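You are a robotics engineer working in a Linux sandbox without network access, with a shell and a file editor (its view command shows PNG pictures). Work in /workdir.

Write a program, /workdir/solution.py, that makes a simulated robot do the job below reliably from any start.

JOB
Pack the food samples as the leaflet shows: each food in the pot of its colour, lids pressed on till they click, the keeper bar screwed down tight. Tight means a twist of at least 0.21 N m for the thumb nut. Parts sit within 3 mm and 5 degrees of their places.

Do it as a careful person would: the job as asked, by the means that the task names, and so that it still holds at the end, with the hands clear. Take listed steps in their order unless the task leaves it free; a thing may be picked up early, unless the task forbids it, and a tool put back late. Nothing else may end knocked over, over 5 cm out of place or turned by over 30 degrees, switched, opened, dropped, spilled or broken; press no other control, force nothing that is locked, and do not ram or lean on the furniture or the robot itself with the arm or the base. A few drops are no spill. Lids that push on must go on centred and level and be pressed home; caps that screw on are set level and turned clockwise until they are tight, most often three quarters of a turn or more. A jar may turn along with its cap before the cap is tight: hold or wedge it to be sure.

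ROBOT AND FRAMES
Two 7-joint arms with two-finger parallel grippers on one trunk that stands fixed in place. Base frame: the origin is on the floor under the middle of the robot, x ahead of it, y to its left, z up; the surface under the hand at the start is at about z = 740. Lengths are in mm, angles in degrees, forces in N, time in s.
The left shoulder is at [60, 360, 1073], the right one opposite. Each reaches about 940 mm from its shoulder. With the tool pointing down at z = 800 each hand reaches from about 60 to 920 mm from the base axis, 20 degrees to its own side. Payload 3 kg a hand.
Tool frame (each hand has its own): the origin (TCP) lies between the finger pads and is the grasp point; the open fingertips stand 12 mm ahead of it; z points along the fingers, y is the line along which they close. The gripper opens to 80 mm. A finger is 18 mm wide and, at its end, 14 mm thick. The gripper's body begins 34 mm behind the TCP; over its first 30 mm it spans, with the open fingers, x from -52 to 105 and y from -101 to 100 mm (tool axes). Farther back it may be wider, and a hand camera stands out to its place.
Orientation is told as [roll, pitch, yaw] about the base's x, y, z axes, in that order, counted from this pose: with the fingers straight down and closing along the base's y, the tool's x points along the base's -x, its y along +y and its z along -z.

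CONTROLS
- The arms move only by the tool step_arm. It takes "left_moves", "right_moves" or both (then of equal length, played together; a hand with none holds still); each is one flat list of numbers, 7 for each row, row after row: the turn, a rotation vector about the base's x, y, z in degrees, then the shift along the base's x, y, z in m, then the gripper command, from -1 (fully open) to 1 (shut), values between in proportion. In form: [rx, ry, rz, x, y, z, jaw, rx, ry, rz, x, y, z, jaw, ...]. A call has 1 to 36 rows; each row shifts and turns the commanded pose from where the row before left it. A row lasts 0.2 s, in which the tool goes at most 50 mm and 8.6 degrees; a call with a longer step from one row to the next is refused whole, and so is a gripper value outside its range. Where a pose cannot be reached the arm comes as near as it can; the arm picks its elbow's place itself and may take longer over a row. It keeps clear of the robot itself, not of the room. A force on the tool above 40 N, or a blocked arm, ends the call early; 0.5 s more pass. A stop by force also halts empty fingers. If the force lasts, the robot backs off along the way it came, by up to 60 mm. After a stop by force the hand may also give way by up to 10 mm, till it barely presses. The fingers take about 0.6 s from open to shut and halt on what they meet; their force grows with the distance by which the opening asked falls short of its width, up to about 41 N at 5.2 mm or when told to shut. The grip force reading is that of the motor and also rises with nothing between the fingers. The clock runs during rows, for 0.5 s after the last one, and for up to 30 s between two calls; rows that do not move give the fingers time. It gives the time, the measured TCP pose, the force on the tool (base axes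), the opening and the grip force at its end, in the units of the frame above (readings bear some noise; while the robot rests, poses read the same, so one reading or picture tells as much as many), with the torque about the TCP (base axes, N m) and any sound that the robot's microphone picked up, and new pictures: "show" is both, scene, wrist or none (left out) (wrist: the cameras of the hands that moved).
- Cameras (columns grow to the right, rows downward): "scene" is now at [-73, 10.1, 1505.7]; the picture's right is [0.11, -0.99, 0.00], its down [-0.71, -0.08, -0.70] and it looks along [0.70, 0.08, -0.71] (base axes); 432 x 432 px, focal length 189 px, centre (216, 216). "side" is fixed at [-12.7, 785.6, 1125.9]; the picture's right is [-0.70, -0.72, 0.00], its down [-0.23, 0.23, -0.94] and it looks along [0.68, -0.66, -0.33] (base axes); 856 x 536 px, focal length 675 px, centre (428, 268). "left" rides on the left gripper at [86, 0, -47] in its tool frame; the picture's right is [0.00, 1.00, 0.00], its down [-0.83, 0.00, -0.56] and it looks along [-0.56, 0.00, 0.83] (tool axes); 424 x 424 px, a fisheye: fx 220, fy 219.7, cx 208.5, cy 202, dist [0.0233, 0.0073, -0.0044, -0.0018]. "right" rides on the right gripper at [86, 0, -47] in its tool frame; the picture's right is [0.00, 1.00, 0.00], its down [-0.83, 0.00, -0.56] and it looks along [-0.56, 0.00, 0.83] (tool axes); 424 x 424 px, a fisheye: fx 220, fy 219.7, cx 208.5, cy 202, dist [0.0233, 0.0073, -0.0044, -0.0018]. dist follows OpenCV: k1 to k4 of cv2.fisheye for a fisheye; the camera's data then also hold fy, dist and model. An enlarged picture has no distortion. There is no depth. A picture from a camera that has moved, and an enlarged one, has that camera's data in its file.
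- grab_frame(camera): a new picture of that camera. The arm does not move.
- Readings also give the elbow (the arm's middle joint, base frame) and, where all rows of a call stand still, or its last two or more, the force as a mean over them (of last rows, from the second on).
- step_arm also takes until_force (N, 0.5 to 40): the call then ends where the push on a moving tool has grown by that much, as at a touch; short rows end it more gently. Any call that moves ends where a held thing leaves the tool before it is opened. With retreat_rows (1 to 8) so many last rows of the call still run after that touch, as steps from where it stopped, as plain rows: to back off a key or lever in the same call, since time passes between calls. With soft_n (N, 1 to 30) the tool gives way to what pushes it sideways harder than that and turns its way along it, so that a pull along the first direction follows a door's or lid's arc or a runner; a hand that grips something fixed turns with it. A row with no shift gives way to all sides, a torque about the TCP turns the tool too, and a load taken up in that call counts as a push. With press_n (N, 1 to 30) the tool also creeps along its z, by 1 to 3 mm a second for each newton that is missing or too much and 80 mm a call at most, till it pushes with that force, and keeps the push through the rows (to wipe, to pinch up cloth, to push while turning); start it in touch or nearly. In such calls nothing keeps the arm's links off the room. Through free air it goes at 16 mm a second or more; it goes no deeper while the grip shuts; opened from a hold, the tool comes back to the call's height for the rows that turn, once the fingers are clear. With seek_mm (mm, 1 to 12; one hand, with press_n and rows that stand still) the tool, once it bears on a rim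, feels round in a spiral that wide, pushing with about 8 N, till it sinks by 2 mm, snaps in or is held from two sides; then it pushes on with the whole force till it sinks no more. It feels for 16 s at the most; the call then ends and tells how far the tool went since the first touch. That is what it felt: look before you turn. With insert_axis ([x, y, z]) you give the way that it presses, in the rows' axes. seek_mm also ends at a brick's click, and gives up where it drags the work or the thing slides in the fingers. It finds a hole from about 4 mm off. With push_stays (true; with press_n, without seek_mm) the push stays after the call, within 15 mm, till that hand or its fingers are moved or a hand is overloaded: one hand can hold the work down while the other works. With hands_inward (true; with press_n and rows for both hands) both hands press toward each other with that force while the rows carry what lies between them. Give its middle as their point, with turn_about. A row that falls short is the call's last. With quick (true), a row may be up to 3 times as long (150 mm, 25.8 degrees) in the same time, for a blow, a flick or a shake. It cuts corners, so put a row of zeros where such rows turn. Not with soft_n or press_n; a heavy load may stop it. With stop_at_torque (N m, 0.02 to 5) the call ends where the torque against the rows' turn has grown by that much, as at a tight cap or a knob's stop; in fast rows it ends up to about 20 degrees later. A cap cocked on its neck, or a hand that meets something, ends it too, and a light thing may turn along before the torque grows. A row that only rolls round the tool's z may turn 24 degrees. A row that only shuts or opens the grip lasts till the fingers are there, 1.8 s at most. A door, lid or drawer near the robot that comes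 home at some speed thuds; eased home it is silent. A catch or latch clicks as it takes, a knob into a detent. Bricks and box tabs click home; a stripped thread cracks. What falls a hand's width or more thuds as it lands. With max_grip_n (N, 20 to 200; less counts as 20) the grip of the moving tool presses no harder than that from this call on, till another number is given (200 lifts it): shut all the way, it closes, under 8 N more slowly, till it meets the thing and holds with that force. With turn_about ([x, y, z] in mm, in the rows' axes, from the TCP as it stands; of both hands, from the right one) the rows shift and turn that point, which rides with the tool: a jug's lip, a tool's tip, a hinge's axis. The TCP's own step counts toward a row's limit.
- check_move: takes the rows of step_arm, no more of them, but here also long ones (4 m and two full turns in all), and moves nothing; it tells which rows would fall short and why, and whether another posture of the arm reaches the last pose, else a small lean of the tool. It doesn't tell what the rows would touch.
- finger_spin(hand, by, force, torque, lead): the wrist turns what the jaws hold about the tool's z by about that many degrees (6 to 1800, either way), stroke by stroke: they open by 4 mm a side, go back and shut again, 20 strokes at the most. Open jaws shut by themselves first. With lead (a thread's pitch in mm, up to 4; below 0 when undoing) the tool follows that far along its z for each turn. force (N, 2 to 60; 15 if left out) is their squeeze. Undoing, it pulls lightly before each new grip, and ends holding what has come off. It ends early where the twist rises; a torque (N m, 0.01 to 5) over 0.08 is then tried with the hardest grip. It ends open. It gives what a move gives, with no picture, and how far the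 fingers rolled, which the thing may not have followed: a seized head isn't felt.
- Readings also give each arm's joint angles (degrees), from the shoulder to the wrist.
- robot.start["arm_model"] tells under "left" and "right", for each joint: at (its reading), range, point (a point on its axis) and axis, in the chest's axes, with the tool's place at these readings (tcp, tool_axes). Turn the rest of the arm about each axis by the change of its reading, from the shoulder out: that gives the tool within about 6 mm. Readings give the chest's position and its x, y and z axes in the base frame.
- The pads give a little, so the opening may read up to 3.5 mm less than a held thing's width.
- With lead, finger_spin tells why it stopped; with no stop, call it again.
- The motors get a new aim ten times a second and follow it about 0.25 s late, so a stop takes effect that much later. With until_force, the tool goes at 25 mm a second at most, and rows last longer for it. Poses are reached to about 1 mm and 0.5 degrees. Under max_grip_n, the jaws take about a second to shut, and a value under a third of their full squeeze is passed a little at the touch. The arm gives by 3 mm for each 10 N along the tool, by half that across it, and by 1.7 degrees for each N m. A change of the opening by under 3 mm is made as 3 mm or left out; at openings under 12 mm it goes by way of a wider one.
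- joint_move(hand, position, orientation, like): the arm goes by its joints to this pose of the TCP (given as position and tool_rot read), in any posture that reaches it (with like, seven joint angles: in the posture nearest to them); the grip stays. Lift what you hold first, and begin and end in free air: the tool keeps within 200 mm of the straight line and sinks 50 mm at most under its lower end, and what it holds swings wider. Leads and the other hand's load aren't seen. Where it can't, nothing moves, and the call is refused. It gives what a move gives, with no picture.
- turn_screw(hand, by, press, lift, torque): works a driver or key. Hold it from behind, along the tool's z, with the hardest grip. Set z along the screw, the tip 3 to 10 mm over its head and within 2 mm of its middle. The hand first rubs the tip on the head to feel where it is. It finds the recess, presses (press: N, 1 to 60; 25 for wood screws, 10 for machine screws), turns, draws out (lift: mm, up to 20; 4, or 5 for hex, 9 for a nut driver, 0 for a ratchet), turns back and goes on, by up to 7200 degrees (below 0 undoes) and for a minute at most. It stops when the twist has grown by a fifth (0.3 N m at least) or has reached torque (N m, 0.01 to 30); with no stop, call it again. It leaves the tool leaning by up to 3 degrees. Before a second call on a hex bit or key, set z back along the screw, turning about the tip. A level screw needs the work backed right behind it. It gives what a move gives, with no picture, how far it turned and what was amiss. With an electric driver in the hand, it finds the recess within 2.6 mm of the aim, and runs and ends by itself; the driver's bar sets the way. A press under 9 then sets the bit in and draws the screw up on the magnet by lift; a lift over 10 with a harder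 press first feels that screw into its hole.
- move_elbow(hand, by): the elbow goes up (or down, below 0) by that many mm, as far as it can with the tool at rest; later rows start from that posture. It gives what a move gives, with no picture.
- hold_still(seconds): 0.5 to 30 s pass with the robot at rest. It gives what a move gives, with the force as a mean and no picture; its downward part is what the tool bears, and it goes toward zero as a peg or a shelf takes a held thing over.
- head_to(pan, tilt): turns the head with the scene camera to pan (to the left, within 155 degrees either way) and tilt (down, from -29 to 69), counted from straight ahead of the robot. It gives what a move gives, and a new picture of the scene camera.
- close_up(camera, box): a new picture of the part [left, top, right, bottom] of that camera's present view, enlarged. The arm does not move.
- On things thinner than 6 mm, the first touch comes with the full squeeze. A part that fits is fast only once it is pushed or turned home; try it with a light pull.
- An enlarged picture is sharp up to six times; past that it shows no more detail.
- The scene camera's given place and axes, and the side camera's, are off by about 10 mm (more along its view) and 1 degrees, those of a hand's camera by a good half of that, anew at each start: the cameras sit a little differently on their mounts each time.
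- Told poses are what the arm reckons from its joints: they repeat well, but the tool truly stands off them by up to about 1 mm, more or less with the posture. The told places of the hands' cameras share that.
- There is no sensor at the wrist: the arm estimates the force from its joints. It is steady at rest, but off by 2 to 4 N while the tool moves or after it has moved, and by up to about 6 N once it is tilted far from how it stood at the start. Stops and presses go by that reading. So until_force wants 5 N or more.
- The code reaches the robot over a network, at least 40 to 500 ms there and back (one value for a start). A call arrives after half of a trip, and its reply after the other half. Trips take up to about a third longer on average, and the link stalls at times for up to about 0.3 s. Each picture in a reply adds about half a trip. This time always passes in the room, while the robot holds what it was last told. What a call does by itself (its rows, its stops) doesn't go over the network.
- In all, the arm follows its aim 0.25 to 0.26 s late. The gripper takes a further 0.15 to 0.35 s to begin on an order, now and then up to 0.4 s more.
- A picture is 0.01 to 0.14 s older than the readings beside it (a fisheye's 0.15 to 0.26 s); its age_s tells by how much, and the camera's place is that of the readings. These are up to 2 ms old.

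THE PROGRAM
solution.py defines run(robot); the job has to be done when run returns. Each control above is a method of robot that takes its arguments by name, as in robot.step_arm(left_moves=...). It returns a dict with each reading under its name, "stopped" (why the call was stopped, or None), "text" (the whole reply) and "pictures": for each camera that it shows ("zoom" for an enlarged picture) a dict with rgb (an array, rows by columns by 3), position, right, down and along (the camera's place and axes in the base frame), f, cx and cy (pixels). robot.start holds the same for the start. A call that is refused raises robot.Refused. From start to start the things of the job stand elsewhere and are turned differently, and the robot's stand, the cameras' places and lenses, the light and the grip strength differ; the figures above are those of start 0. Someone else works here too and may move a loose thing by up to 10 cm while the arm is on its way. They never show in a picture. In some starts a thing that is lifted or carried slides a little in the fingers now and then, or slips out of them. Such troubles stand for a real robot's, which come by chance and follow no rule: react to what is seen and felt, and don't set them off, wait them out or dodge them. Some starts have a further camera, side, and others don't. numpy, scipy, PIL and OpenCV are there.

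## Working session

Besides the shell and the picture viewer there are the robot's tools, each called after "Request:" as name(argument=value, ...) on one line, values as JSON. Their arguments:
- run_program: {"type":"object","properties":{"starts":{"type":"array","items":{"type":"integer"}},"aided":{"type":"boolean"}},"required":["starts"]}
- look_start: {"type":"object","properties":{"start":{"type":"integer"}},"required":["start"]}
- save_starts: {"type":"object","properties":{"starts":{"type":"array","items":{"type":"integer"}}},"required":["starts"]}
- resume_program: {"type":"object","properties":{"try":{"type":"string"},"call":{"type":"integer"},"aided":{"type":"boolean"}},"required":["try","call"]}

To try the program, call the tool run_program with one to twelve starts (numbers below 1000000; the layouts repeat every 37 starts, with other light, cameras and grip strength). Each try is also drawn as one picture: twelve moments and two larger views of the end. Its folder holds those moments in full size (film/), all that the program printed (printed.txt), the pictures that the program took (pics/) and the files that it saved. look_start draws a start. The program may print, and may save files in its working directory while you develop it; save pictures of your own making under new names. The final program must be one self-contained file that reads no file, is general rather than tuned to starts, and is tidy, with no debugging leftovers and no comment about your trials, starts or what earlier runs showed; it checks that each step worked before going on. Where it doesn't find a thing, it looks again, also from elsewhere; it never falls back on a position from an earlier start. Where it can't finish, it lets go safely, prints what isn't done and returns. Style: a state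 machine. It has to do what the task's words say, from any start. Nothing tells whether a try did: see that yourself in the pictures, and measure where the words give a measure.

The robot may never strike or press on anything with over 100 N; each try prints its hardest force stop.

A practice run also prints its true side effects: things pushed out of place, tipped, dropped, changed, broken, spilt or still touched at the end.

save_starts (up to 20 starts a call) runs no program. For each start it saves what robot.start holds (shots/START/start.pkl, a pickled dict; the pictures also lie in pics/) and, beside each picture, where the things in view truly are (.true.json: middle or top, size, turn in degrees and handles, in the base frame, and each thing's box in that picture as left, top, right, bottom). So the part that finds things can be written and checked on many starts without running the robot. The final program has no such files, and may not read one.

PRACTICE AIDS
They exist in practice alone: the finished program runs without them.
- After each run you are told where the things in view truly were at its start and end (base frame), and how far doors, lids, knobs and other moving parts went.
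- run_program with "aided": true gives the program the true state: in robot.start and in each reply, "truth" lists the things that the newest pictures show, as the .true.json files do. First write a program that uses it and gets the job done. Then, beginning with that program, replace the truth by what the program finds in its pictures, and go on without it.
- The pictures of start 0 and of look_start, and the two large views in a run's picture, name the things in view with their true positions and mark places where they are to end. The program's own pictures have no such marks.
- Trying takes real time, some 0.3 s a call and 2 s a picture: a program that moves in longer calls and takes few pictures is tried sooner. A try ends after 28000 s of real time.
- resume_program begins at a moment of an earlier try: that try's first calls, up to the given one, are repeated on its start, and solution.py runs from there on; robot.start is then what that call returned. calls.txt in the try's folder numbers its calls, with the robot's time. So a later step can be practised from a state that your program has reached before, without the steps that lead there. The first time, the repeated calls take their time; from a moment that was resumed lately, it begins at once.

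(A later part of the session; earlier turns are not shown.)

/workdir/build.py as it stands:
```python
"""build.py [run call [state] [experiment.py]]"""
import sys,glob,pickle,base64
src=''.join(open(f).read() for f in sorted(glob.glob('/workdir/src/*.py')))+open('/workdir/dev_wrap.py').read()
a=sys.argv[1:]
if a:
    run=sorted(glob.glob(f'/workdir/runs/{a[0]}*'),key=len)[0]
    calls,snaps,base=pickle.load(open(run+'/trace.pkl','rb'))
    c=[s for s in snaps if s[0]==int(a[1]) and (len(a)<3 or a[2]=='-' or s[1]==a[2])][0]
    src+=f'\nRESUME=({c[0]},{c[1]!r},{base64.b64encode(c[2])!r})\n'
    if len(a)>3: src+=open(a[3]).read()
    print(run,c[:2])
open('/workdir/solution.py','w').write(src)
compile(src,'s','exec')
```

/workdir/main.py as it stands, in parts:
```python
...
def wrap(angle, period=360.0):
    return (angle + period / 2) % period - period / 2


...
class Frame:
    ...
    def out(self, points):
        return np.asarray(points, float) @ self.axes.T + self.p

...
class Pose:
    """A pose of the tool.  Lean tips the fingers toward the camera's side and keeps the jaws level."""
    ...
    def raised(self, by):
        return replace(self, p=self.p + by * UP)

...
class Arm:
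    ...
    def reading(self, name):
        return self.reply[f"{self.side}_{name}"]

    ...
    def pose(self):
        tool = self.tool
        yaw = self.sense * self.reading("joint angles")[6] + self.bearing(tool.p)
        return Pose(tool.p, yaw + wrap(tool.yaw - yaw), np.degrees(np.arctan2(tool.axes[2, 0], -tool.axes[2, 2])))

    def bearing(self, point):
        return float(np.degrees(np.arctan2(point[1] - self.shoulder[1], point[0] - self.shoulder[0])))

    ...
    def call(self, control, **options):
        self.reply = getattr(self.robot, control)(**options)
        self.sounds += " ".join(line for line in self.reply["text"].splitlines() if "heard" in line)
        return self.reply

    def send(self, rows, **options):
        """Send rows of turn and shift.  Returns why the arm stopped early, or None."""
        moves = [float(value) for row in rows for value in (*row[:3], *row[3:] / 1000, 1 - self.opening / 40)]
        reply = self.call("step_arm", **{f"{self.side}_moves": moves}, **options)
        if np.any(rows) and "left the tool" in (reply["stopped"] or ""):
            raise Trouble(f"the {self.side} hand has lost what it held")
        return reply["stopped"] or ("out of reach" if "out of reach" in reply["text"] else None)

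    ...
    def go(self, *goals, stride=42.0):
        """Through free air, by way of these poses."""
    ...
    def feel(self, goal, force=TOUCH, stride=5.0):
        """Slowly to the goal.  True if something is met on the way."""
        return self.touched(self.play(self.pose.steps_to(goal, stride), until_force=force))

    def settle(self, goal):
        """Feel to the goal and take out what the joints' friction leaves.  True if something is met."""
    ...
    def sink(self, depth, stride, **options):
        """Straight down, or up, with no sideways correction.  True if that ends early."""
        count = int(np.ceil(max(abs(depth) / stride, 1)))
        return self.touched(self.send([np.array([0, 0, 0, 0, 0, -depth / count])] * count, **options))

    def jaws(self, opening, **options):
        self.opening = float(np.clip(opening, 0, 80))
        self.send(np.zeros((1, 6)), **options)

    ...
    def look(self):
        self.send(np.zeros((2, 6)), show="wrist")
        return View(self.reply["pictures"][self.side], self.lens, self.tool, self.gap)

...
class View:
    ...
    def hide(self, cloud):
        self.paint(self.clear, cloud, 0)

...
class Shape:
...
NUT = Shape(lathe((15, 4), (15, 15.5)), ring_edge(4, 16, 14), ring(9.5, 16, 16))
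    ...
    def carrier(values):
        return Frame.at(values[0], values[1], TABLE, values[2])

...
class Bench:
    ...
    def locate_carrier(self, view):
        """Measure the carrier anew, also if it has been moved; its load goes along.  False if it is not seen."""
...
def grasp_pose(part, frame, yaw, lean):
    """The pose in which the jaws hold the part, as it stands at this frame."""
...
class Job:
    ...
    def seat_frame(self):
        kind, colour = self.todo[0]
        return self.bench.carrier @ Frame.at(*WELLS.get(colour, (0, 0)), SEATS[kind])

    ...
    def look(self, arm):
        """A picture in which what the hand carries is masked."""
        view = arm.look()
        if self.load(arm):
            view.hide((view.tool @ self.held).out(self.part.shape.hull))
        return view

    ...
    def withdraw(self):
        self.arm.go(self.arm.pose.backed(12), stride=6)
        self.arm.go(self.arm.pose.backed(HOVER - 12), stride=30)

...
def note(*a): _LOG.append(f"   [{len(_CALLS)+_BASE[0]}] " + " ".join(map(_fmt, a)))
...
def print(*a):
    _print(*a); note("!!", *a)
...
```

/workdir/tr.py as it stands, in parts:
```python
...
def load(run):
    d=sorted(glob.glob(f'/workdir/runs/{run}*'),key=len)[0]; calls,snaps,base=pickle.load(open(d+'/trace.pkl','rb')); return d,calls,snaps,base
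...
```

```bash
cd /workdir && cat > t24.py <<'E'
from tr import *
import sys
d,calls,snaps,base=load(sys.argv[1]); lo,hi=int(sys.argv[2]),int(sys.argv[3])
for i,c in enumerate(calls):
    n=i+1+base
    side='left' if 'left_moves' in c[1] or c[1].get('hand')=='left' else 'right'
    m=c[1].get(side+'_moves')
    if m is None or not lo<=n<=hi: continue
    m=np.array(m).reshape(-1,7); r=c[2]
    print(n,'dyaw %5.1f'%m[:,2].sum(),'d',(m[:,3:6].sum(0)*1000).round(1),'a%.0f'%((1-m[-1,6])*40),'p',r[side+'_position'],'y%.1f'%r[side+'_tool_rot'][2],'F',r[side+'_wrist_force'],'T',r[side+'_torque'][2],'g',r[side+'_finger_gap'],*[l[7:] for l in r['text'].splitlines() if 'heard' in l])
E
python3 t24.py 034_start61 664 736 | cut -c1-150
```

```text
664 dyaw 212.9 d [ 0.4 -0.7  0. ] a44 p [754.9, 86.1, 822.7] y68.3 F [0.5, 1.0, -1.5] T -0.26 g 44.9
665 dyaw  -5.9 d [ 0.3 -0.8 -1. ] a44 p [755.2, 85.2, 821.3] y62.5 F [0.6, 0.3, 0.1] T 0.05 g 44.9
666 dyaw  -0.0 d [0.  0.1 0. ] a44 p [755.0, 85.0, 821.3] y62.5 F [0.6, 0.8, -0.3] T 0.04 g 44.9
667 dyaw   0.0 d [0.2 0.3 0. ] a44 p [755.3, 85.2, 821.7] y62.6 F [0.7, 1.0, -0.2] T 0.01 g 44.9
668 dyaw   0.0 d [0. 0. 0.] a0 p [754.9, 85.5, 821.6] y62.6 F [-1.8, 2.2, 1.2] T 0.06 g 28.9
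669 dyaw   0.0 d [ 0.  0. -3.] a0 p [754.9, 85.5, 821.6] y62.6 F [-2.0, 2.5, 5.1] T 0.04 g 28.9
670 dyaw  -2.5 d [0. 0. 0.] a0 p [754.9, 85.5, 821.6] y60.0 F [-2.6, 1.7, 6.0] T 0.11 g 28.9
671 dyaw  -2.5 d [0. 0. 0.] a0 p [754.9, 85.5, 821.6] y57.5 F [-2.9, 1.3, 5.9] T 0.09 g 28.9
672 dyaw  -2.5 d [0. 0. 0.] a0 p [754.9, 85.5, 821.6] y55.2 F [-1.5, 1.1, 4.6] T 0.04 g 28.9
673 dyaw  -2.5 d [0. 0. 0.] a0 p [754.9, 85.5, 821.6] y52.5 F [-1.4, 1.4, 4.5] T -0.05 g 28.9
674 dyaw  -2.5 d [0. 0. 0.] a0 p [754.9, 85.5, 821.6] y49.9 F [-1.7, 1.6, 4.8] T -0.01 g 28.9
675 dyaw  -2.5 d [0. 0. 0.] a0 p [754.9, 85.5, 821.6] y47.8 F [-2.0, 0.7, 5.5] T -0.05 g 28.9
676 dyaw  -2.5 d [0. 0. 0.] a0 p [754.9, 85.5, 821.6] y45.1 F [-2.7, 1.0, 4.4] T -0.06 g 28.9
677 dyaw  -2.5 d [0. 0. 0.] a0 p [754.9, 85.4, 821.5] y42.7 F [-3.9, 1.0, 4.8] T -0.1 g 28.9
678 dyaw   0.0 d [0. 0. 0.] a44 p [754.9, 85.5, 821.5] y42.6 F [-0.8, 0.2, -0.6] T -0.19 g 43.7
679 dyaw   0.0 d [0.  0.  0.1] a44 p [755.1, 85.3, 819.0] y42.6 F [-1.2, -0.2, -0.2] T -0.12 g 43.7
680 dyaw   0.0 d [0. 0. 0.] a44 p [755.1, 85.4, 819.1] y42.6 F [-1.2, -0.2, -0.2] T -0.12 g 43.7
681 dyaw   0.0 d [-0.2  0.1  0. ] a44 p [755.0, 85.5, 819.0] y42.6 F [-0.8, -0.3, 0.0] T -0.12 g 43.7
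682 dyaw   0.0 d [0. 0. 0.] a0 p [755.0, 85.4, 819.1] y42.7 F [-2.2, 0.2, 1.4] T -0.01 g 28.9
683 dyaw   0.0 d [ 0.  0. -3.] a0 p [755.0, 85.4, 819.1] y42.7 F [-2.7, 0.3, 5.3] T -0.11 g 28.9
684 dyaw  -2.5 d [0. 0. 0.] a0 p [755.1, 85.4, 819.1] y40.2 F [-4.5, 1.4, 6.2] T -0.02 g 28.9
685 dyaw  -2.5 d [0. 0. 0.] a0 p [755.1, 85.4, 819.1] y37.8 F [-2.4, 0.7, 5.0] T 0.02 g 28.9
686 dyaw  -2.5 d [0. 0. 0.] a0 p [755.1, 85.4, 819.1] y35.2 F [-3.3, 1.4, 6.1] T -0.01 g 28.9
687 dyaw  -2.5 d [0. 0. 0.] a0 p [755.1, 85.4, 819.0] y32.8 F [-1.5, 0.2, 4.8] T -0.08 g 28.9
688 dyaw  -2.5 d [0. 0. 0.] a0 p [755.1, 85.4, 819.0] y30.3 F [-2.0, 0.0, 4.5] T -0.1 g 28.9
689 dyaw  -2.5 d [0. 0. 0.] a0 p [755.1, 85.4, 819.0] y27.7 F [-4.1, 0.9, 6.2] T 0.05 g 28.9
690 dyaw  -2.5 d [0. 0. 0.] a0 p [755.1, 85.4, 819.0] y25.2 F [-3.2, 1.1, 6.3] T 0.02 g 28.9
691 dyaw  -2.5 d [0. 0. 0.] a0 p [755.1, 85.3, 819.0] y22.8 F [-4.4, 1.8, 6.1] T 0.06 g 28.9
692 dyaw   0.0 d [0. 0. 0.] a44 p [755.1, 85.3, 819.0] y22.7 F [-1.5, -0.2, 0.3] T -0.09 g 43.7
693 dyaw   0.0 d [0.  0.  0.1] a44 p [755.1, 85.1, 818.3] y22.7 F [-3.2, 1.0, 4.9] T -0.06 g 43.7
694 dyaw   0.0 d [0. 0. 0.] a44 p [755.1, 85.1, 818.3] y22.7 F [-3.2, 1.1, 5.1] T -0.07 g 43.7
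695 dyaw   0.0 d [0.3 0.7 0. ] a44 p [755.1, 85.2, 818.3] y22.7 F [-1.9, -0.6, 3.5] T -0.06 g 43.7
696 dyaw   0.0 d [0.3 0.6 0. ] a44 p [755.4, 85.3, 818.3] y22.7 F [-4.2, -0.6, 4.1] T -0.07 g 43.7
697 dyaw   0.0 d [-0.   0.5  0. ] a44 p [755.4, 85.3, 818.3] y22.7 F [-4.2, -0.7, 4.1] T -0.06 g 43.7
698 dyaw   0.0 d [0. 0. 0.] a0 p [756.2, 86.5, 818.0] y22.6 F [-2.3, -1.6, 3.5] T -0.25 g 28.5
699 dyaw   0.0 d [ 0.  0. -3.] a0 p [756.2, 86.5, 818.0] y22.6 F [-4.4, -0.3, 8.3] T -0.09 g 28.9
700 dyaw  -2.5 d [0. 0. 0.] a0 p [756.2, 86.5, 818.0] y20.3 F [-3.2, -0.9, 9.1] T -0.09 g 28.9
701 dyaw  -2.5 d [0. 0. 0.] a0 p [756.2, 86.4, 818.0] y17.9 F [-3.5, -1.6, 9.7] T -0.08 g 28.9
702 dyaw  -2.5 d [0. 0. 0.] a0 p [756.3, 86.4, 817.9] y15.7 F [-5.5, -2.1, 10.6] T 0.16 g 28.9
703 dyaw  -2.5 d [0. 0. 0.] a0 p [756.3, 86.3, 817.9] y12.9 F [-2.8, -1.9, 8.7] T 0.13 g 28.9
704 dyaw  -2.5 d [0. 0. 0.] a0 p [756.3, 86.2, 817.9] y10.0 F [-5.1, -1.4, 11.6] T 0.13 g 28.9
705 dyaw  -2.5 d [0. 0. 0.] a0 p [756.3, 86.2, 817.9] y8.1 F [-2.9, -2.1, 9.8] T 0.27 g 28.9
706 dyaw  -2.5 d [0. 0. 0.] a0 p [756.3, 86.1, 817.9] y5.3 F [-1.8, -1.5, 9.5] T 0.13 g 28.9
707 dyaw  -2.5 d [0. 0. 0.] a0 p [756.3, 86.0, 817.9] y2.9 F [-3.2, -1.3, 9.8] T 0.19 g 28.9
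708 dyaw   0.0 d [0. 0. 0.] a44 p [756.3, 86.2, 817.9] y2.9 F [-0.4, 0.6, 1.2] T -0.09 g 43.7
709 dyaw   0.0 d [0.  0.  0.1] a44 p [756.3, 86.0, 817.9] y2.6 F [-3.0, -0.2, 8.9] T 0.03 g 43.7
710 dyaw   0.0 d [0. 0. 0.] a44 p [756.3, 86.0, 817.9] y2.6 F [-3.1, -0.1, 9.2] T 0.04 g 43.7
711 dyaw   0.0 d [-1.7  0.6  0. ] a44 p [756.2, 86.3, 817.9] y2.4 F [3.3, -2.6, 7.9] T -0.08 g 43.3
712 dyaw   0.2 d [-1.6  0.3  0. ] a44 p [755.1, 86.8, 817.9] y2.3 F [5.2, -2.6, 6.5] T -0.2 g 43.3
713 dyaw   0.3 d [-0.5 -0.2  0. ] a44 p [754.7, 86.8, 817.9] y2.4 F [5.9, -2.7, 5.9] T -0.21 g 43.3
714 dyaw   0.0 d [0. 0. 0.] a0 p [754.0, 86.8, 818.1] y3.0 F [4.8, -2.9, 5.6] T -0.17 g 28.9 pop, pop, pop, pop, pop
715 dyaw   0.0 d [ 0.  0. -3.] a0 p [754.0, 86.8, 818.1] y3.0 F [1.9, -1.6, 10.8] T -0.13 g 28.9
716 dyaw  -2.5 d [0. 0. 0.] a0 p [754.0, 86.8, 818.1] y0.9 F [2.1, -1.6, 10.5] T 0.17 g 28.9 snap, snap, snap, snap, snap
717 dyaw  -2.5 d [0. 0. 0.] a0 p [754.0, 86.8, 818.1] y-1.3 F [2.0, -2.0, 9.9] T 0.42 g 28.9 pop
718 dyaw   0.0 d [0. 0. 0.] a44 p [753.9, 86.8, 818.1] y-1.3 F [-0.2, -0.1, 0.1] T -0.05 g 43.7 snap
719 dyaw   0.0 d [0. 0. 0.] a44 p [754.0, 86.7, 818.1] y-1.3 F [-0.2, -0.1, 0.1] T -0.05 g 43.7
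720 dyaw   0.0 d [0. 0. 0.] a44 p [754.0, 86.8, 818.1] y-1.3 F [-0.1, 0.0, 0.1] T -0.05 g 43.7
721 dyaw   0.0 d [ 0.4 -0.2  0. ] a44 p [754.0, 86.8, 818.1] y-1.5 F [-1.0, 0.9, 2.2] T -0.01 g 43.7
722 dyaw   0.0 d [0. 0. 0.] a0 p [754.1, 86.8, 818.1] y-1.8 F [-1.4, 1.1, 4.1] T -0.12 g 28.9
723 dyaw   0.0 d [ 0.  0. -3.] a0 p [754.1, 86.9, 818.1] y-1.8 F [0.0, 0.2, 10.4] T -0.09 g 28.9
724 dyaw  -2.5 d [0. 0. 0.] a0 p [754.1, 86.9, 818.1] y-4.2 F [-2.4, 2.6, 13.6] T 0.01 g 28.9
725 dyaw  -2.5 d [0. 0. 0.] a0 p [754.1, 86.9, 818.1] y-6.4 F [-3.4, 2.6, 15.1] T 0.18 g 28.9
726 dyaw  -2.5 d [0. 0. 0.] a0 p [754.1, 86.9, 818.0] y-8.9 F [-1.1, 1.4, 14.7] T 0.21 g 28.9
727 dyaw  -2.5 d [0. 0. 0.] a0 p [754.1, 86.9, 818.0] y-11.2 F [-2.7, 1.9, 17.9] T 0.31 g 28.9
728 dyaw  -2.5 d [0. 0. 0.] a0 p [754.2, 86.9, 818.0] y-13.6 F [0.5, 0.3, 15.4] T 0.23 g 28.9
729 dyaw  -2.5 d [0. 0. 0.] a0 p [754.2, 86.9, 818.0] y-15.9 F [0.7, 1.1, 17.8] T 0.32 g 28.9
730 dyaw  -2.5 d [0. 0. 0.] a0 p [754.2, 86.9, 818.0] y-18.2 F [-0.4, 1.9, 18.4] T 0.56 g 28.9
731 dyaw   0.0 d [0. 0. 0.] a44 p [754.1, 86.8, 818.1] y-18.3 F [1.4, 0.6, 1.5] T -0.04 g 43.3 pop
732 dyaw   0.0 d [0. 0. 0.] a44 p [754.1, 86.8, 818.1] y-18.3 F [1.3, 0.5, 1.3] T -0.05 g 43.3 pop
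733 dyaw   0.0 d [0. 0. 0.] a44 p [754.1, 86.8, 818.1] y-18.3 F [1.2, 0.4, 1.3] T -0.04 g 43.3 snap
735 dyaw   0.0 d [ 0.  0. 12.] a44 p [751.8, 87.6, 818.5] y-19.6 F [1.9, -2.1, -0.6] T 0.0 g 43.3
736 dyaw  -0.0 d [ 0.4 -0.2 88. ] a44 p [751.9, 87.3, 907.2] y-19.6 F [-2.0, 1.9, 0.6] T -0.04 g 43.7 snap
```

```bash
cd /workdir && cat > x8.py <<'E'

def experiment(j,s):
    arm,bench=j.arm,j.bench
    above=grasp_pose(bench.nut,j.seat_frame,0,0).raised(3)
    first,last=arm.bearing(above.p)+arm.roll_range[::-1]+[-15,30]
    arm.opening,arm.sounds=44.0,""
    arm.go(Pose(np.array([*above.p[:2],arm.pose.p[2]+2]),first)); arm.feel(Pose(above.p,first-6))
    for k in range(9):
        arm.settle(Pose(np.array([*bench.carrier.p[:2],above.p[2]]),arm.pose.yaw)); y0=arm.pose.yaw; slack=arm.twist
        arm.jaws(0,max_grip_n=200); g=arm.gap; arm.sink(6,3); out=[]
        for _ in range(10):
            arm.send([np.array([0,0,-2.5,0,0,0])]); out.append(arm.twist-slack)
            if out[-1]>0.8: break
        wound,push,z=arm.twist,arm.reading('wrist_force')[2],arm.pose.p[2]
        arm.jaws(44); held=wound-arm.twist; arm.sink(-6,6)
        before=bench.carrier; v=arm.look(); v.hide(j.seat_frame.out(NUT.hull)); bench.locate_carrier(v)
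        note('X','%.0f'%(y0-arm.pose.yaw),np.array(out),'held',held,'push',push,'z',z,arm.pose.p[2],'g',g,'carrier',wrap(before.yaw-bench.carrier.yaw),arm.sounds.count('pop'),arm.sounds.count('snap'))
    j.withdraw(); arm.call('hold_still',seconds=3); note('X',arm.sounds.count('pop'),arm.sounds.count('snap'))
E
python3 build.py 034_start61 663 TIGHTEN x8.py
```

```text
/workdir/runs/034_start61 (663, 'TIGHTEN')
```

Request:
resume_program(try="runs/034_start61", call=663)

```text
start 61: the program ran to its end; ended at 1578 s after 162 calls; force stops 0; side effects: keep food5 broken; picture: runs/037_start61/film.png
truly, at the start (base frame, mm): sample carrier middle [755.0, 85.0, 782.0], turned -94.0 degrees; white sample pot middle [760.0, 313.0, 762.0], turned 55.0 degrees; rice ball middle [621.0, -327.0, 756.0], turned -74.0 degrees; brown sample pot middle [844.0, 327.0, 762.0], turned 26.0 degrees; chicken bite middle [688.0, -252.0, 755.0], turned -60.0 degrees; orange sample pot middle [918.0, 520.0, 762.0], turned 139.0 degrees; carrot round middle [616.0, -183.0, 755.0], turned -88.0 degrees; yellow sample pot middle [580.0, 449.0, 762.0], turned 134.0 degrees; small corn round middle [619.0, -254.0, 754.0], turned -81.0 degrees; green sample pot middle [800.0, 548.0, 762.0], turned 148.0 degrees; chayote cube middle [686.0, -180.0, 755.0], turned -67.0 degrees; red sample pot middle [719.0, 459.0, 762.0], turned 110.0 degrees; watermelon cube middle [691.0, -324.0, 755.0], turned -53.0 degrees; keeper bar middle [905.0, -200.0, 757.0], turned -89.0 degrees; pot lid middle [582.0, 545.0, 747.0], turned -60.0 degrees; pot lid middle [557.0, 291.0, 747.0], turned 87.0 degrees
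truly, at the end (base frame, mm): sample carrier middle [755.0, 85.0, 782.0], turned -94.0 degrees; white sample pot middle [807.0, 163.0, 769.0], turned 81.0 degrees; rice ball middle [803.0, 167.0, 763.0], turned -124.0 degrees; brown sample pot middle [799.0, 81.0, 769.0], turned 17.0 degrees; chicken bite middle [801.0, 84.0, 762.0], turned -55.0 degrees; orange sample pot middle [794.0, -1.0, 769.0], turned -171.0 degrees; carrot round middle [792.0, -5.0, 762.0], turned -82.0 degrees; yellow sample pot middle [716.0, 171.0, 770.0], turned 115.0 degrees; small corn round middle [713.0, 168.0, 762.0], turned -59.0 degrees; green sample pot middle [708.0, 89.0, 769.0], turned 133.0 degrees; chayote cube middle [707.0, 89.0, 762.0], turned -94.0 degrees; red sample pot middle [703.0, 6.0, 770.0], turned 92.0 degrees; watermelon cube middle [703.0, 6.0, 763.0], turned -4.0 degrees; keeper bar middle [755.0, 84.0, 801.0], turned 85.0 degrees; pot lid middle [716.0, 171.0, 790.0], turned -64.0 degrees; pot lid middle [709.0, 89.0, 790.0], turned 77.0 degrees
```

```bash
cd /workdir && grep -h " X \|Error\|stopped" runs/037_start61/log.txt | cut -c10-220
```

```text
X 25 [ 0.1   0.    0.    0.09  0.07  0.01 -0.01  0.09  0.1   0.  ] held 0.04 push 8.00 z 824.10 824.10 g 28.90 carrier 0.15 0 0
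X 25 [ 0.03 -0.06 -0.02 -0.05  0.03  0.15  0.1   0.19  0.18  0.17] held 0.13 push 10.20 z 824.50 824.50 g 28.50 carrier -0.36 0 0
X 25 [0.23 0.11 0.1  0.14 0.17 0.09 0.2  0.07 0.17 0.17] held 0.23 push 9.80 z 824.30 824.80 g 28.50 carrier 0.40 0 0
X 25 [0.28 0.27 0.22 0.23 0.32 0.29 0.24 0.2  0.3  0.38] held 0.30 push 9.10 z 825.00 825.00 g 28.50 carrier 0.30 0 0
X 25 [0.27 0.26 0.29 0.31 0.24 0.29 0.28 0.33 0.44 0.47] held 0.47 push 9.20 z 824.30 824.20 g 28.50 carrier 0.23 6 6
X 25 [ 0.28  0.24  0.39  0.3   0.27  0.3  -0.1   0.06  0.27  0.44] held 0.26 push 5.00 z 822.00 824.30 g 28.90 carrier -0.06 9 9
X 25 [0.51 0.26 0.49 0.47 0.44 0.4  0.29 0.07 0.12 0.02] held 0.02 push 4.10 z 822.00 824.60 g 28.50 carrier -0.45 13 13
X 25 [0.16 0.31 0.43 0.32 0.28 0.29 0.23 0.11 0.08 0.12] held 0.27 push 5.30 z 822.10 825.10 g 28.50 carrier -0.21 17 17
X 25 [0.18 0.02 0.21 0.56 0.65 0.67 0.7  0.49 0.57 0.5 ] held 0.37 push 2.60 z 822.10 824.60 g 28.90 carrier -0.18 20 20
X 20 20
```

```bash
cd /workdir && echo == 64; sed -n '/CHOOSE (.pot., .orange/,$p' runs/034_start64/log.txt | cut -c1-200 | head -70
```

```text
== 64
[39] CHOOSE ('pot', 'orange') t=87
[39] APPROACH  t=87
   [39] plan orange pot 0 left 0.35 <[544. 473. 782.] y-15 l0> <[732. 101. 789.] y-16 l0> None
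   [41] score 0.82
   [41] sight orange pot [542.93 471.58 740.  ] [-0.01 -0.01  0.  ] -0.00 True
[41] GRASP  t=101
   [43] support 0.84 96
   [43] sight orange pot [542.77 471.89 740.  ] [-0.16  0.32  0.  ] -0.00 True
   [46] gripped 49.50 49.69 21.60 [-0.17  0.21  0.5 ]
   [47] held [-0.47  0.18 42.5 ] [0.36 0.1  0.  ] 0.00 0.78 79
   [49] << step_arm stopped in row 4 (left hand): the held thing left the tool; the commanded pose is now the measured one heard: thud
   [49] !! grasp: the left hand has lost what it held
[49] RECOVER  t=117
[50] CHOOSE ('pot', 'orange') t=119
[50] SEARCH  t=119
   [56] lost orange pot 90:[607. 445. 740.] y-24 1.31 180:[610. 443. 740.] y-0 0.95
   [62] lost orange pot 90:[607. 445. 740.] y-24 1.77 180:[610. 443. 740.] y-0 1.26
[62] APPROACH  t=146
   [62] plan orange pot 90 left 95.06 <[607. 445. 788.] y66 l0> <[570. 490. 788.] y-84 l0> [570. 490. 740.]
   [64] score 0.54
   [64] sight orange pot [606.46 445.38 740.  ] [-0.05  0.27  0.  ] -22.66 True
[64] GRASP  t=159
   [66] support 0.82 56
   [66] sight orange pot [606.52 445.27 740.  ] [ 0.06 -0.11  0.  ] -23.19 True
   [69] gripped 44.50 42.20 24.00 [ 0.18  0.73 -0.2 ]
   [70] held [-0.11 -0.05 48.3 ] [0.27 0.58 0.  ] 1.36 0.77 43
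[72] CARRY  t=174
[74] SET_DOWN  t=180
   [76] set down -0.10 [-0.3 -3.3  4. ]
   [77] released [ 0.1 -3.8  1.3] 60.50 heard: thud
[79] APPROACH  t=191
   [79] plan orange pot 90 left 58.57 <[569. 490. 771.] y7 l-12> <[566. 487. 775.] y-143 l48> [570. 490. 740.]
   [81] score 0.94
   [81] sight orange pot [569.1  501.47 740.  ] [-1.34 10.87  0.  ] -174.32 True
[81] APPROACH  t=196
   [81] plan orange pot 90 left 95.30 <[569. 501. 788.] y96 l0> <[570. 490. 788.] y96 l0> [570. 490. 740.]
   [83] score 0.62
   [83] sight orange pot [568.42 501.69 740.  ] [-0.68  0.21  0.  ] -174.35 True
[83] GRASP  t=201
   [85] support 0.61 56
   [85] sight orange pot [568.84 501.54 740.  ] [ 0.42 -0.15  0.  ] -173.83 True
   [88] gripped 44.50 42.20 24.10 [ 0.66 -0.24 -0.1 ]
   [89] held [-0.11  0.93 48.4 ] [-0.21 -0.06  0.  ] 0.51 0.79 42
[91] CARRY  t=217
[93] SET_DOWN  t=219
   [95] set down 0.10 [ 0.8 -2.   3. ]
   [96] released [ 0.4 -1.8  1.6] 60.50 heard: thud
[98] APPROACH  t=230
   [98] plan orange pot 90 left 55.60 <[570. 490. 771.] y6 l-12> <[566. 487. 775.] y-144 l48> [570. 490. 740.]
   [100] score 0.28
   [100] sight orange pot [571.07 497.78 740.  ] [0.11 7.84 0.  ] 176.08 False
   [100] !! approach: the orange pot is not where it was
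[100] RECOVER  t=235
[103] CHOOSE ('pot', 'orange') t=241
[103] SEARCH  t=241
   [109] lost orange pot 90:[570. 505. 740.] y-174 1.10 180:[573. 504. 740.] y-0 0.74
[109] APPROACH  t=252
   [109] plan orange pot 90 left 95.30 <[570. 505. 788.] y96 l0> <[570. 490. 788.] y96 l0> [570. 490. 740.]
   [111] score 0.57
   [111] sight orange pot [569.2  505.25 740.  ] [-1.01  0.61  0.  ] -175.21 True
[111] GRASP  t=261
   [113] support 0.68 56
   [113] sight orange pot [569.78 505.26 740.  ] [0.58 0.01 0.  ] -174.47 True
   [116] gripped 44.50 42.20 23.20 [-0.18 -0.26  0.4 ]
   [117] held [ 0.03 -0.02 48.9 ] [-0.17 -0.21  0.  ] -0.27 0.74 43
[119] CARRY  t=276
[121] SET_DOWN  t=279
   [123] set down 0.60 [ 2.6 -2.9  1.3]
   [124] released [ 2.9 -2.6  1.6] 60.50 heard: thud
[126] APPROACH  t=290
```

View /workdir/runs/034_start64/film.png

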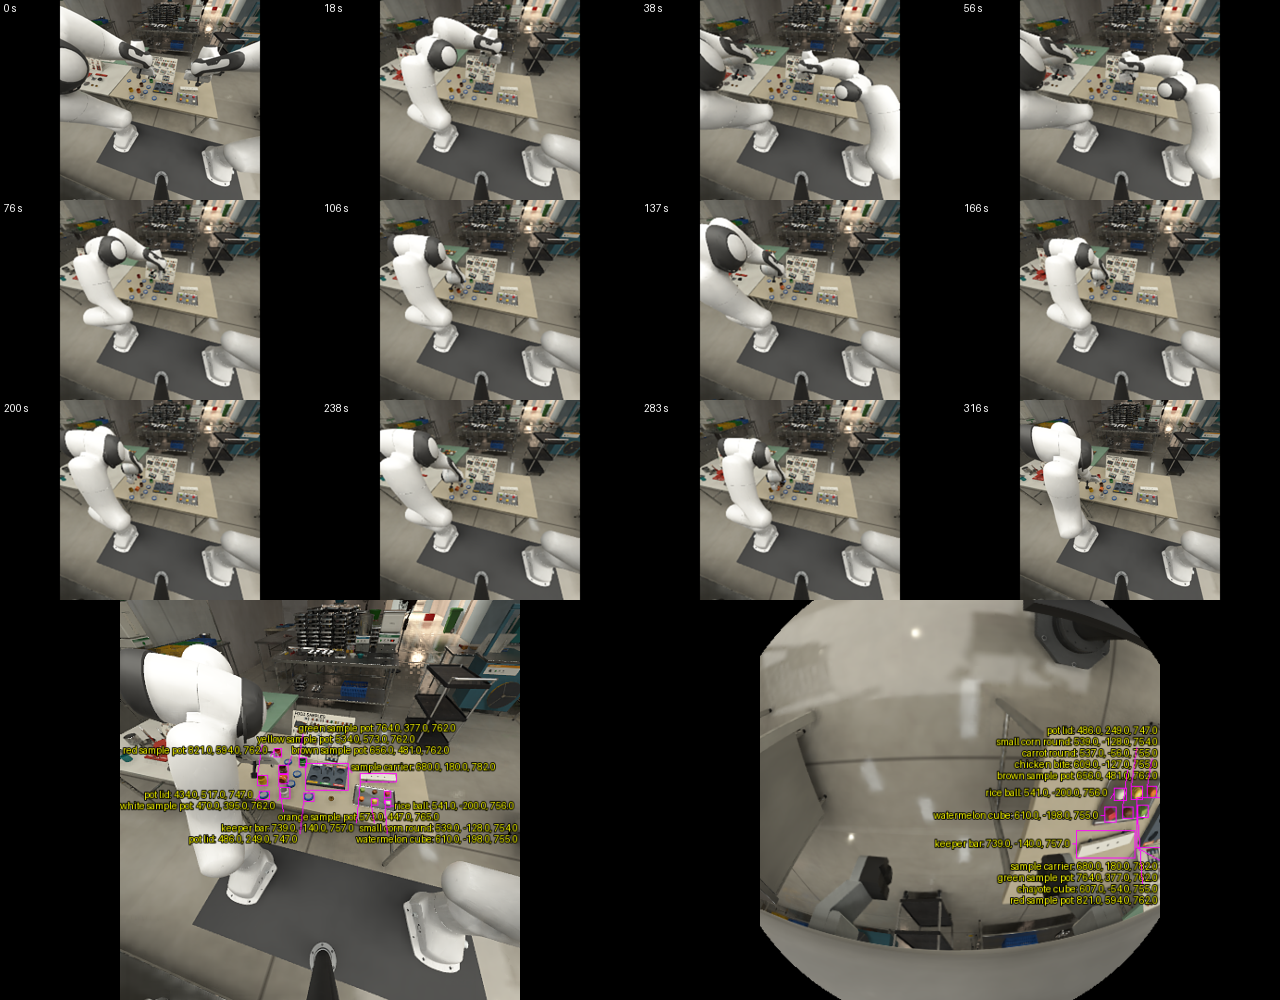

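```bash
cd /workdir && sed -n '/^.126. APPROACH/,$p' runs/034_start64/log.txt | cut -c1-170 | head -24; python3 - <<'E'
from tr import *
d,calls,snaps,base=load('034_start64')
for n in range(126,140):
    c=calls[n-1]; r=c[2]; print(n,c[0],len(c[1].get('left_moves',[]))//7,r['left_position'],r['left_tool_rot'],r['left_joint angles'],[l[:150] for l in r['text'].splitlines() if 'reach' in l])
E
echo == 45;  sed -n '/CHOOSE (.lid., .yellow/,$p' runs/034_start45/log.txt | cut -c1-200 | head -14
```

```text
[126] APPROACH  t=290
   [126] plan orange pot 90 left 54.24 <[567. 489. 772.] y6 l-30> <[565. 486. 771.] y-144 l48> [570. 490. 740.]
   [128] score 0.00
   [128] sight orange pot [574.81 492.67 740.  ] [4.67 2.93 0.  ] -174.04 False
   [128] !! approach: the orange pot is not where it was
[128] RECOVER  t=294
[131] CHOOSE ('pot', 'orange') t=301
[131] SEARCH  t=301
   [132] << move_elbow None left hand out of reach, approached as far as the arm can: row 1
   [132] untwist left [   1.6   -1.6  -32.5  143.3 -131.8  -15.7  110.6] [   1.6   -1.6  -32.4  143.2 -132.   -15.7  110.8]
   [133] << step_arm None left hand out of reach, approached as far as the arm can: row 2 (row 2: joint 6, 7 at its end (1 is at the shoulder); short by 11.0 mm and 5.0 d
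   [133] !! search: the left arm stopped: out of reach
[133] RECOVER  t=304
[133] CHOOSE ('pot', 'orange') t=304
[133] SEARCH  t=304
   [134] << move_elbow None left hand out of reach, approached as far as the arm can: row 1
   [134] untwist left [  50.7   19.8  -81.5  134.  -126.   -32.5  118.5] [  50.8   19.9  -81.6  134.  -126.   -32.5  118.7]
   [135] << step_arm None left hand out of reach, approached as far as the arm can: row 1 (row 1: joint 6, 7 at its end (1 is at the shoulder); short by 13.0 mm and 6.0 d
   [135] !! search: the left arm stopped: out of reach
[135] RECOVER  t=306
[135] CHOOSE ('pot', 'orange') t=306
[135] SEARCH  t=306
   [136] << move_elbow None left hand out of reach, approached as far as the arm can: row 1
   [136] untwist left [  50.2   20.   -81.1  133.9 -125.7  -32.4  118.4] [  50.2   19.9  -81.1  133.9 -125.7  -32.4  118.4]
126 step_arm 4 [569.9, 489.5, 889.6] [0.0, -0.1, 96.0] [3.7, 13.4, -17.6, 132.1, 6.8, 35.3, 77.0] []
127 step_arm 13 [517.2, 483.9, 858.1] [-0.2, -29.9, 5.9] [9.6, 18.9, -37.7, 151.8, -52.1, -26.2, 36.7] []
128 step_arm 2 [517.0, 484.1, 858.0] [-0.2, -29.9, 5.9] [9.5, 19.0, -37.6, 151.8, -52.1, -26.1, 36.7] []
129 step_arm 1 [517.1, 484.1, 858.0] [-0.2, -29.9, 5.9] [9.5, 19.0, -37.6, 151.8, -52.1, -26.1, 36.7] []
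130 step_arm 4 [511.6, 483.8, 868.0] [0.4, -29.9, 5.7] [10.3, 15.9, -38.7, 153.3, -52.3, -24.1, 35.7] []
131 step_arm 4 [467.5, 479.3, 944.9] [-0.3, -30.0, 6.0] [1.6, -1.6, -32.5, 143.3, -131.8, -15.7, 110.6] []
132 move_elbow 0 [467.5, 479.4, 944.9] [-0.2, -29.9, 6.0] [1.6, -1.6, -32.4, 143.2, -132.0, -15.7, 110.8] ['left hand out of reach, approached as far as the arm can: row 1']
133 step_arm 4 [487.4, 477.9, 946.3] [0.1, -21.6, 9.4] [50.7, 19.8, -81.5, 134.0, -126.0, -32.5, 118.5] ['left hand out of reach, approached as far as the arm can: row 2 (row 2: joint 6, 7 at its end (1 is at the shoulder); short by 11.0 mm and 5.0 degrees']
134 move_elbow 0 [487.6, 477.5, 946.6] [0.1, -21.6, 9.5] [50.8, 19.9, -81.6, 134.0, -126.0, -32.5, 118.7] ['left hand out of reach, approached as far as the arm can: row 1']
135 step_arm 3 [488.1, 477.9, 945.6] [0.1, -21.6, 9.5] [50.2, 20.0, -81.1, 133.9, -125.7, -32.4, 118.4] ['left hand out of reach, approached as far as the arm can: row 1 (row 1: joint 6, 7 at its end (1 is at the shoulder); short by 13.0 mm and 6.0 degrees']
136 move_elbow 0 [488.2, 477.8, 945.7] [0.1, -21.6, 9.4] [50.2, 19.9, -81.1, 133.9, -125.7, -32.4, 118.4] ['left hand out of reach, approached as far as the arm can: row 1']
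137 step_arm 3 [488.2, 477.9, 944.4] [0.1, -21.6, 9.5] [50.0, 19.9, -80.8, 134.0, -125.5, -32.3, 118.2] ['left hand out of reach, approached as far as the arm can: row 1 (row 1: joint 6, 7 at its end (1 is at the shoulder); short by 13.0 mm and 6.0 degrees']
138 move_elbow 0 [488.3, 477.8, 944.5] [0.1, -21.6, 9.4] [50.0, 19.9, -80.8, 134.0, -125.5, -32.3, 118.2] ['left hand out of reach, approached as far as the arm can: row 1']
139 step_arm 3 [488.9, 478.1, 944.0] [0.0, -21.3, 9.8] [49.6, 20.6, -80.6, 133.7, -125.3, -32.8, 118.6] ['left hand out of reach, approached as far as the arm can: row 1 (row 1: joint 6, 7 at its end (1 is at the shoulder); short by 13.0 mm and 6.0 degrees']
== 45
[473] CHOOSE ('lid', 'yellow') t=859
[473] SEARCH  t=859
   [479] lost lid
   [480] << move_elbow None left hand out of reach, approached as far as the arm can: row 1
   [480] untwist left [ 28.8  49.   32.1  71.4 -18.2  59.7 -46.3] [ 31.8  47.6  27.4  71.6 -13.9  59.1 -48.3]
   [486] lost lid
   [491] << move_elbow None left hand out of reach, approached as far as the arm can: row 1
   [491] untwist left [-11.5  -9.3  38.7 148.9  -5.   33.   62. ] [-11.5  -9.3  38.7 148.9  -5.   33.   62. ]
   [493] lost lid
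   [499] lost lid 0:[931. 361. 740.] y-0 0.37
   [501] << move_elbow None right hand out of reach, approached as far as the arm can: row 1
   [501] untwist right [ -6.1 -26.4 -30.9 143.7 -15.5  60.5 -26.5] [-15.6 -24.5 -22.1 144.  -10.8  59.5 -30.3]
   [507] lost lid
   [513] lost lid
```

```bash
cd /workdir && for s in 55 50; do echo == $s; grep -B3 -A9 "no arm can\|no free way" runs/034_start$s/log.txt | grep -v "RECOVER\|score\|support\|pinch\|held\|CARRY\|GRASP" | cut -c1-210 | head -48; done
```

```text
== 55
   [215] filled brown pot 0.39 34
[215] CHOOSE ('food', 'white') t=418
[215] APPROACH  t=418
   [215] !! approach: no arm can bring the rice to its place
[215] CHOOSE ('food', 'white') t=418
[215] SEARCH  t=418
   [215] lost rice
   [221] lost rice 90:[ 681. -452.  740.] y89 0.47 0:[1145. -486.  740.] y-0 0.40
   [227] lost rice 0:[ 875. -173.  740.] y-0 0.30
   [234] lost rice 90:[982. 435. 740.] y-74 0.41 90:[952. 416. 740.] y-54 0.27
   [235] << move_elbow None left hand out of reach, approached as far as the arm can: row 1
   [235] untwist left [-25.7  37.9  39.9  94.3 -19.7  50.3 -43.9] [-12.6  33.1  23.5  94.8  -5.9  48.5 -51.9]
--
[330] CHOOSE ('lid', 'orange') t=680
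[330] APPROACH  t=680
   [330] plan lid 0 left 0.48 <[355. 126. 755.] y-15 l0> <[611. 106. 798.] y-22 l0> None
   [331] !! approach: the left arm finds no free way
[331] CHOOSE ('lid', 'orange') t=689
[331] APPROACH  t=689
   [331] plan lid 0 left 0.72 <[355. 126. 755.] y-45 l0> <[611. 106. 798.] y-42 l0> None
   [331] !! approach: the left arm finds no free way
[331] CHOOSE ('lid', 'orange') t=689
[331] APPROACH  t=689
   [331] plan lid 0 left 1.08 <[355. 126. 755.] y15 l0> <[611. 106. 798.] y-22 l0> None
   [331] !! approach: the left arm finds no free way
[331] CHOOSE ('lid', 'orange') t=689
[331] APPROACH  t=689
   [331] plan lid 0 right 1.27 <[355. 126. 755.] y15 l0> <[611. 106. 798.] y8 l0> None
   [332] << move_elbow None right hand out of reach, approached as far as the arm can: row 1
   [332] untwist right [ -7.1 -26.7 -30.2 143.8 -14.6  60.6 -27.4] [-15.5 -24.9 -22.4 144.  -10.3  59.7 -30.9]
   [334] sight lid [354.78 123.62 740.  ] [-0. -0.  0.] -0.00 True
--
[534] CHOOSE ('nut', None) t=1034
[534] APPROACH  t=1034
   [534] plan thumb nut 0 right 0.47 <[332. -89. 756.] y45 l0> <[554. 183. 822.] y48 l0> None
   [535] !! approach: the right arm finds no free way
[535] CHOOSE ('nut', None) t=1038
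[535] APPROACH  t=1038
   [535] plan thumb nut 0 left 0.74 <[332. -89. 756.] y-30 l0> <[554. 183. 822.] y-32 l0> None
   [537] sight thumb nut [331.37 -90.06 740.  ] [ 0.   -0.01  0.  ] -0.00 True
   [539] sight thumb nut [332.02 -90.27 740.  ] [ 0.65 -0.22  0.  ] -0.00 True
== 50
   [212] filled brown pot 0.42 34
[212] CHOOSE ('food', 'white') t=420
[212] APPROACH  t=420
   [212] !! approach: no arm can bring the rice to its place
[212] CHOOSE ('food', 'white') t=420
[212] SEARCH  t=420
   [212] lost rice
   [218] lost rice
   [226] lost rice 0:[ 629. -138.  740.] y-0 0.33 90:[1056. -187.  740.] y80 0.33 90:[ 836. -229.  740.] y50 0.30 90:[ 629. -135.  740.] y-88 0.30 90:[1085. -179.  740.] y79 0.26
   [233] lost rice 90:[858. 392. 740.] y34 0.33 90:[653. 167. 747.] y12 0.26 0:[839. 376. 740.] y-0 0.25
   [240] lost rice 0:[ 368. -296.  744.] y-0 1.34 90:[ 367. -297.  744.] y11 1.23
[240] APPROACH  t=505
--
   [283] lost rice 90:[1047.  355.  740.] y-103 0.54 0:[1053.  357.  740.] y-0 0.43 90:[846. 391. 740.] y-59 0.34
   [283] lost rice 90:[1047.  355.  740.] y-103 0.54 0:[1053.  357.  740.] y-0 0.43 90:[846. 391. 740.] y-59 0.34
[283] APPROACH  t=596
   [283] !! approach: no arm can bring the rice to its place
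[283] CHOOSE ('food', 'white') t=596
[283] SEARCH  t=596
   [283] lost rice
   [289] lost rice
   [295] lost rice 90:[1038.  354.  740.] y-72 0.48 90:[841. 377. 740.] y-22 0.31
   [302] lost rice 0:[ 970. -356.  740.] y-0 0.38 90:[1054. -188.  740.] y82 0.33 0:[ 962. -333.  740.] y-0 0.32 90:[ 835. -229.  740.] y58 0.28
   [304] << move_elbow None left hand out of reach, approached as far as the arm can: row 1
   [304] untwist left [  6.4 -31.1 -42.3 143.2 -22.7  62.6 -20.3] [-11.2 -25.5 -26.3 143.9 -12.5  59.8 -28.6]
```

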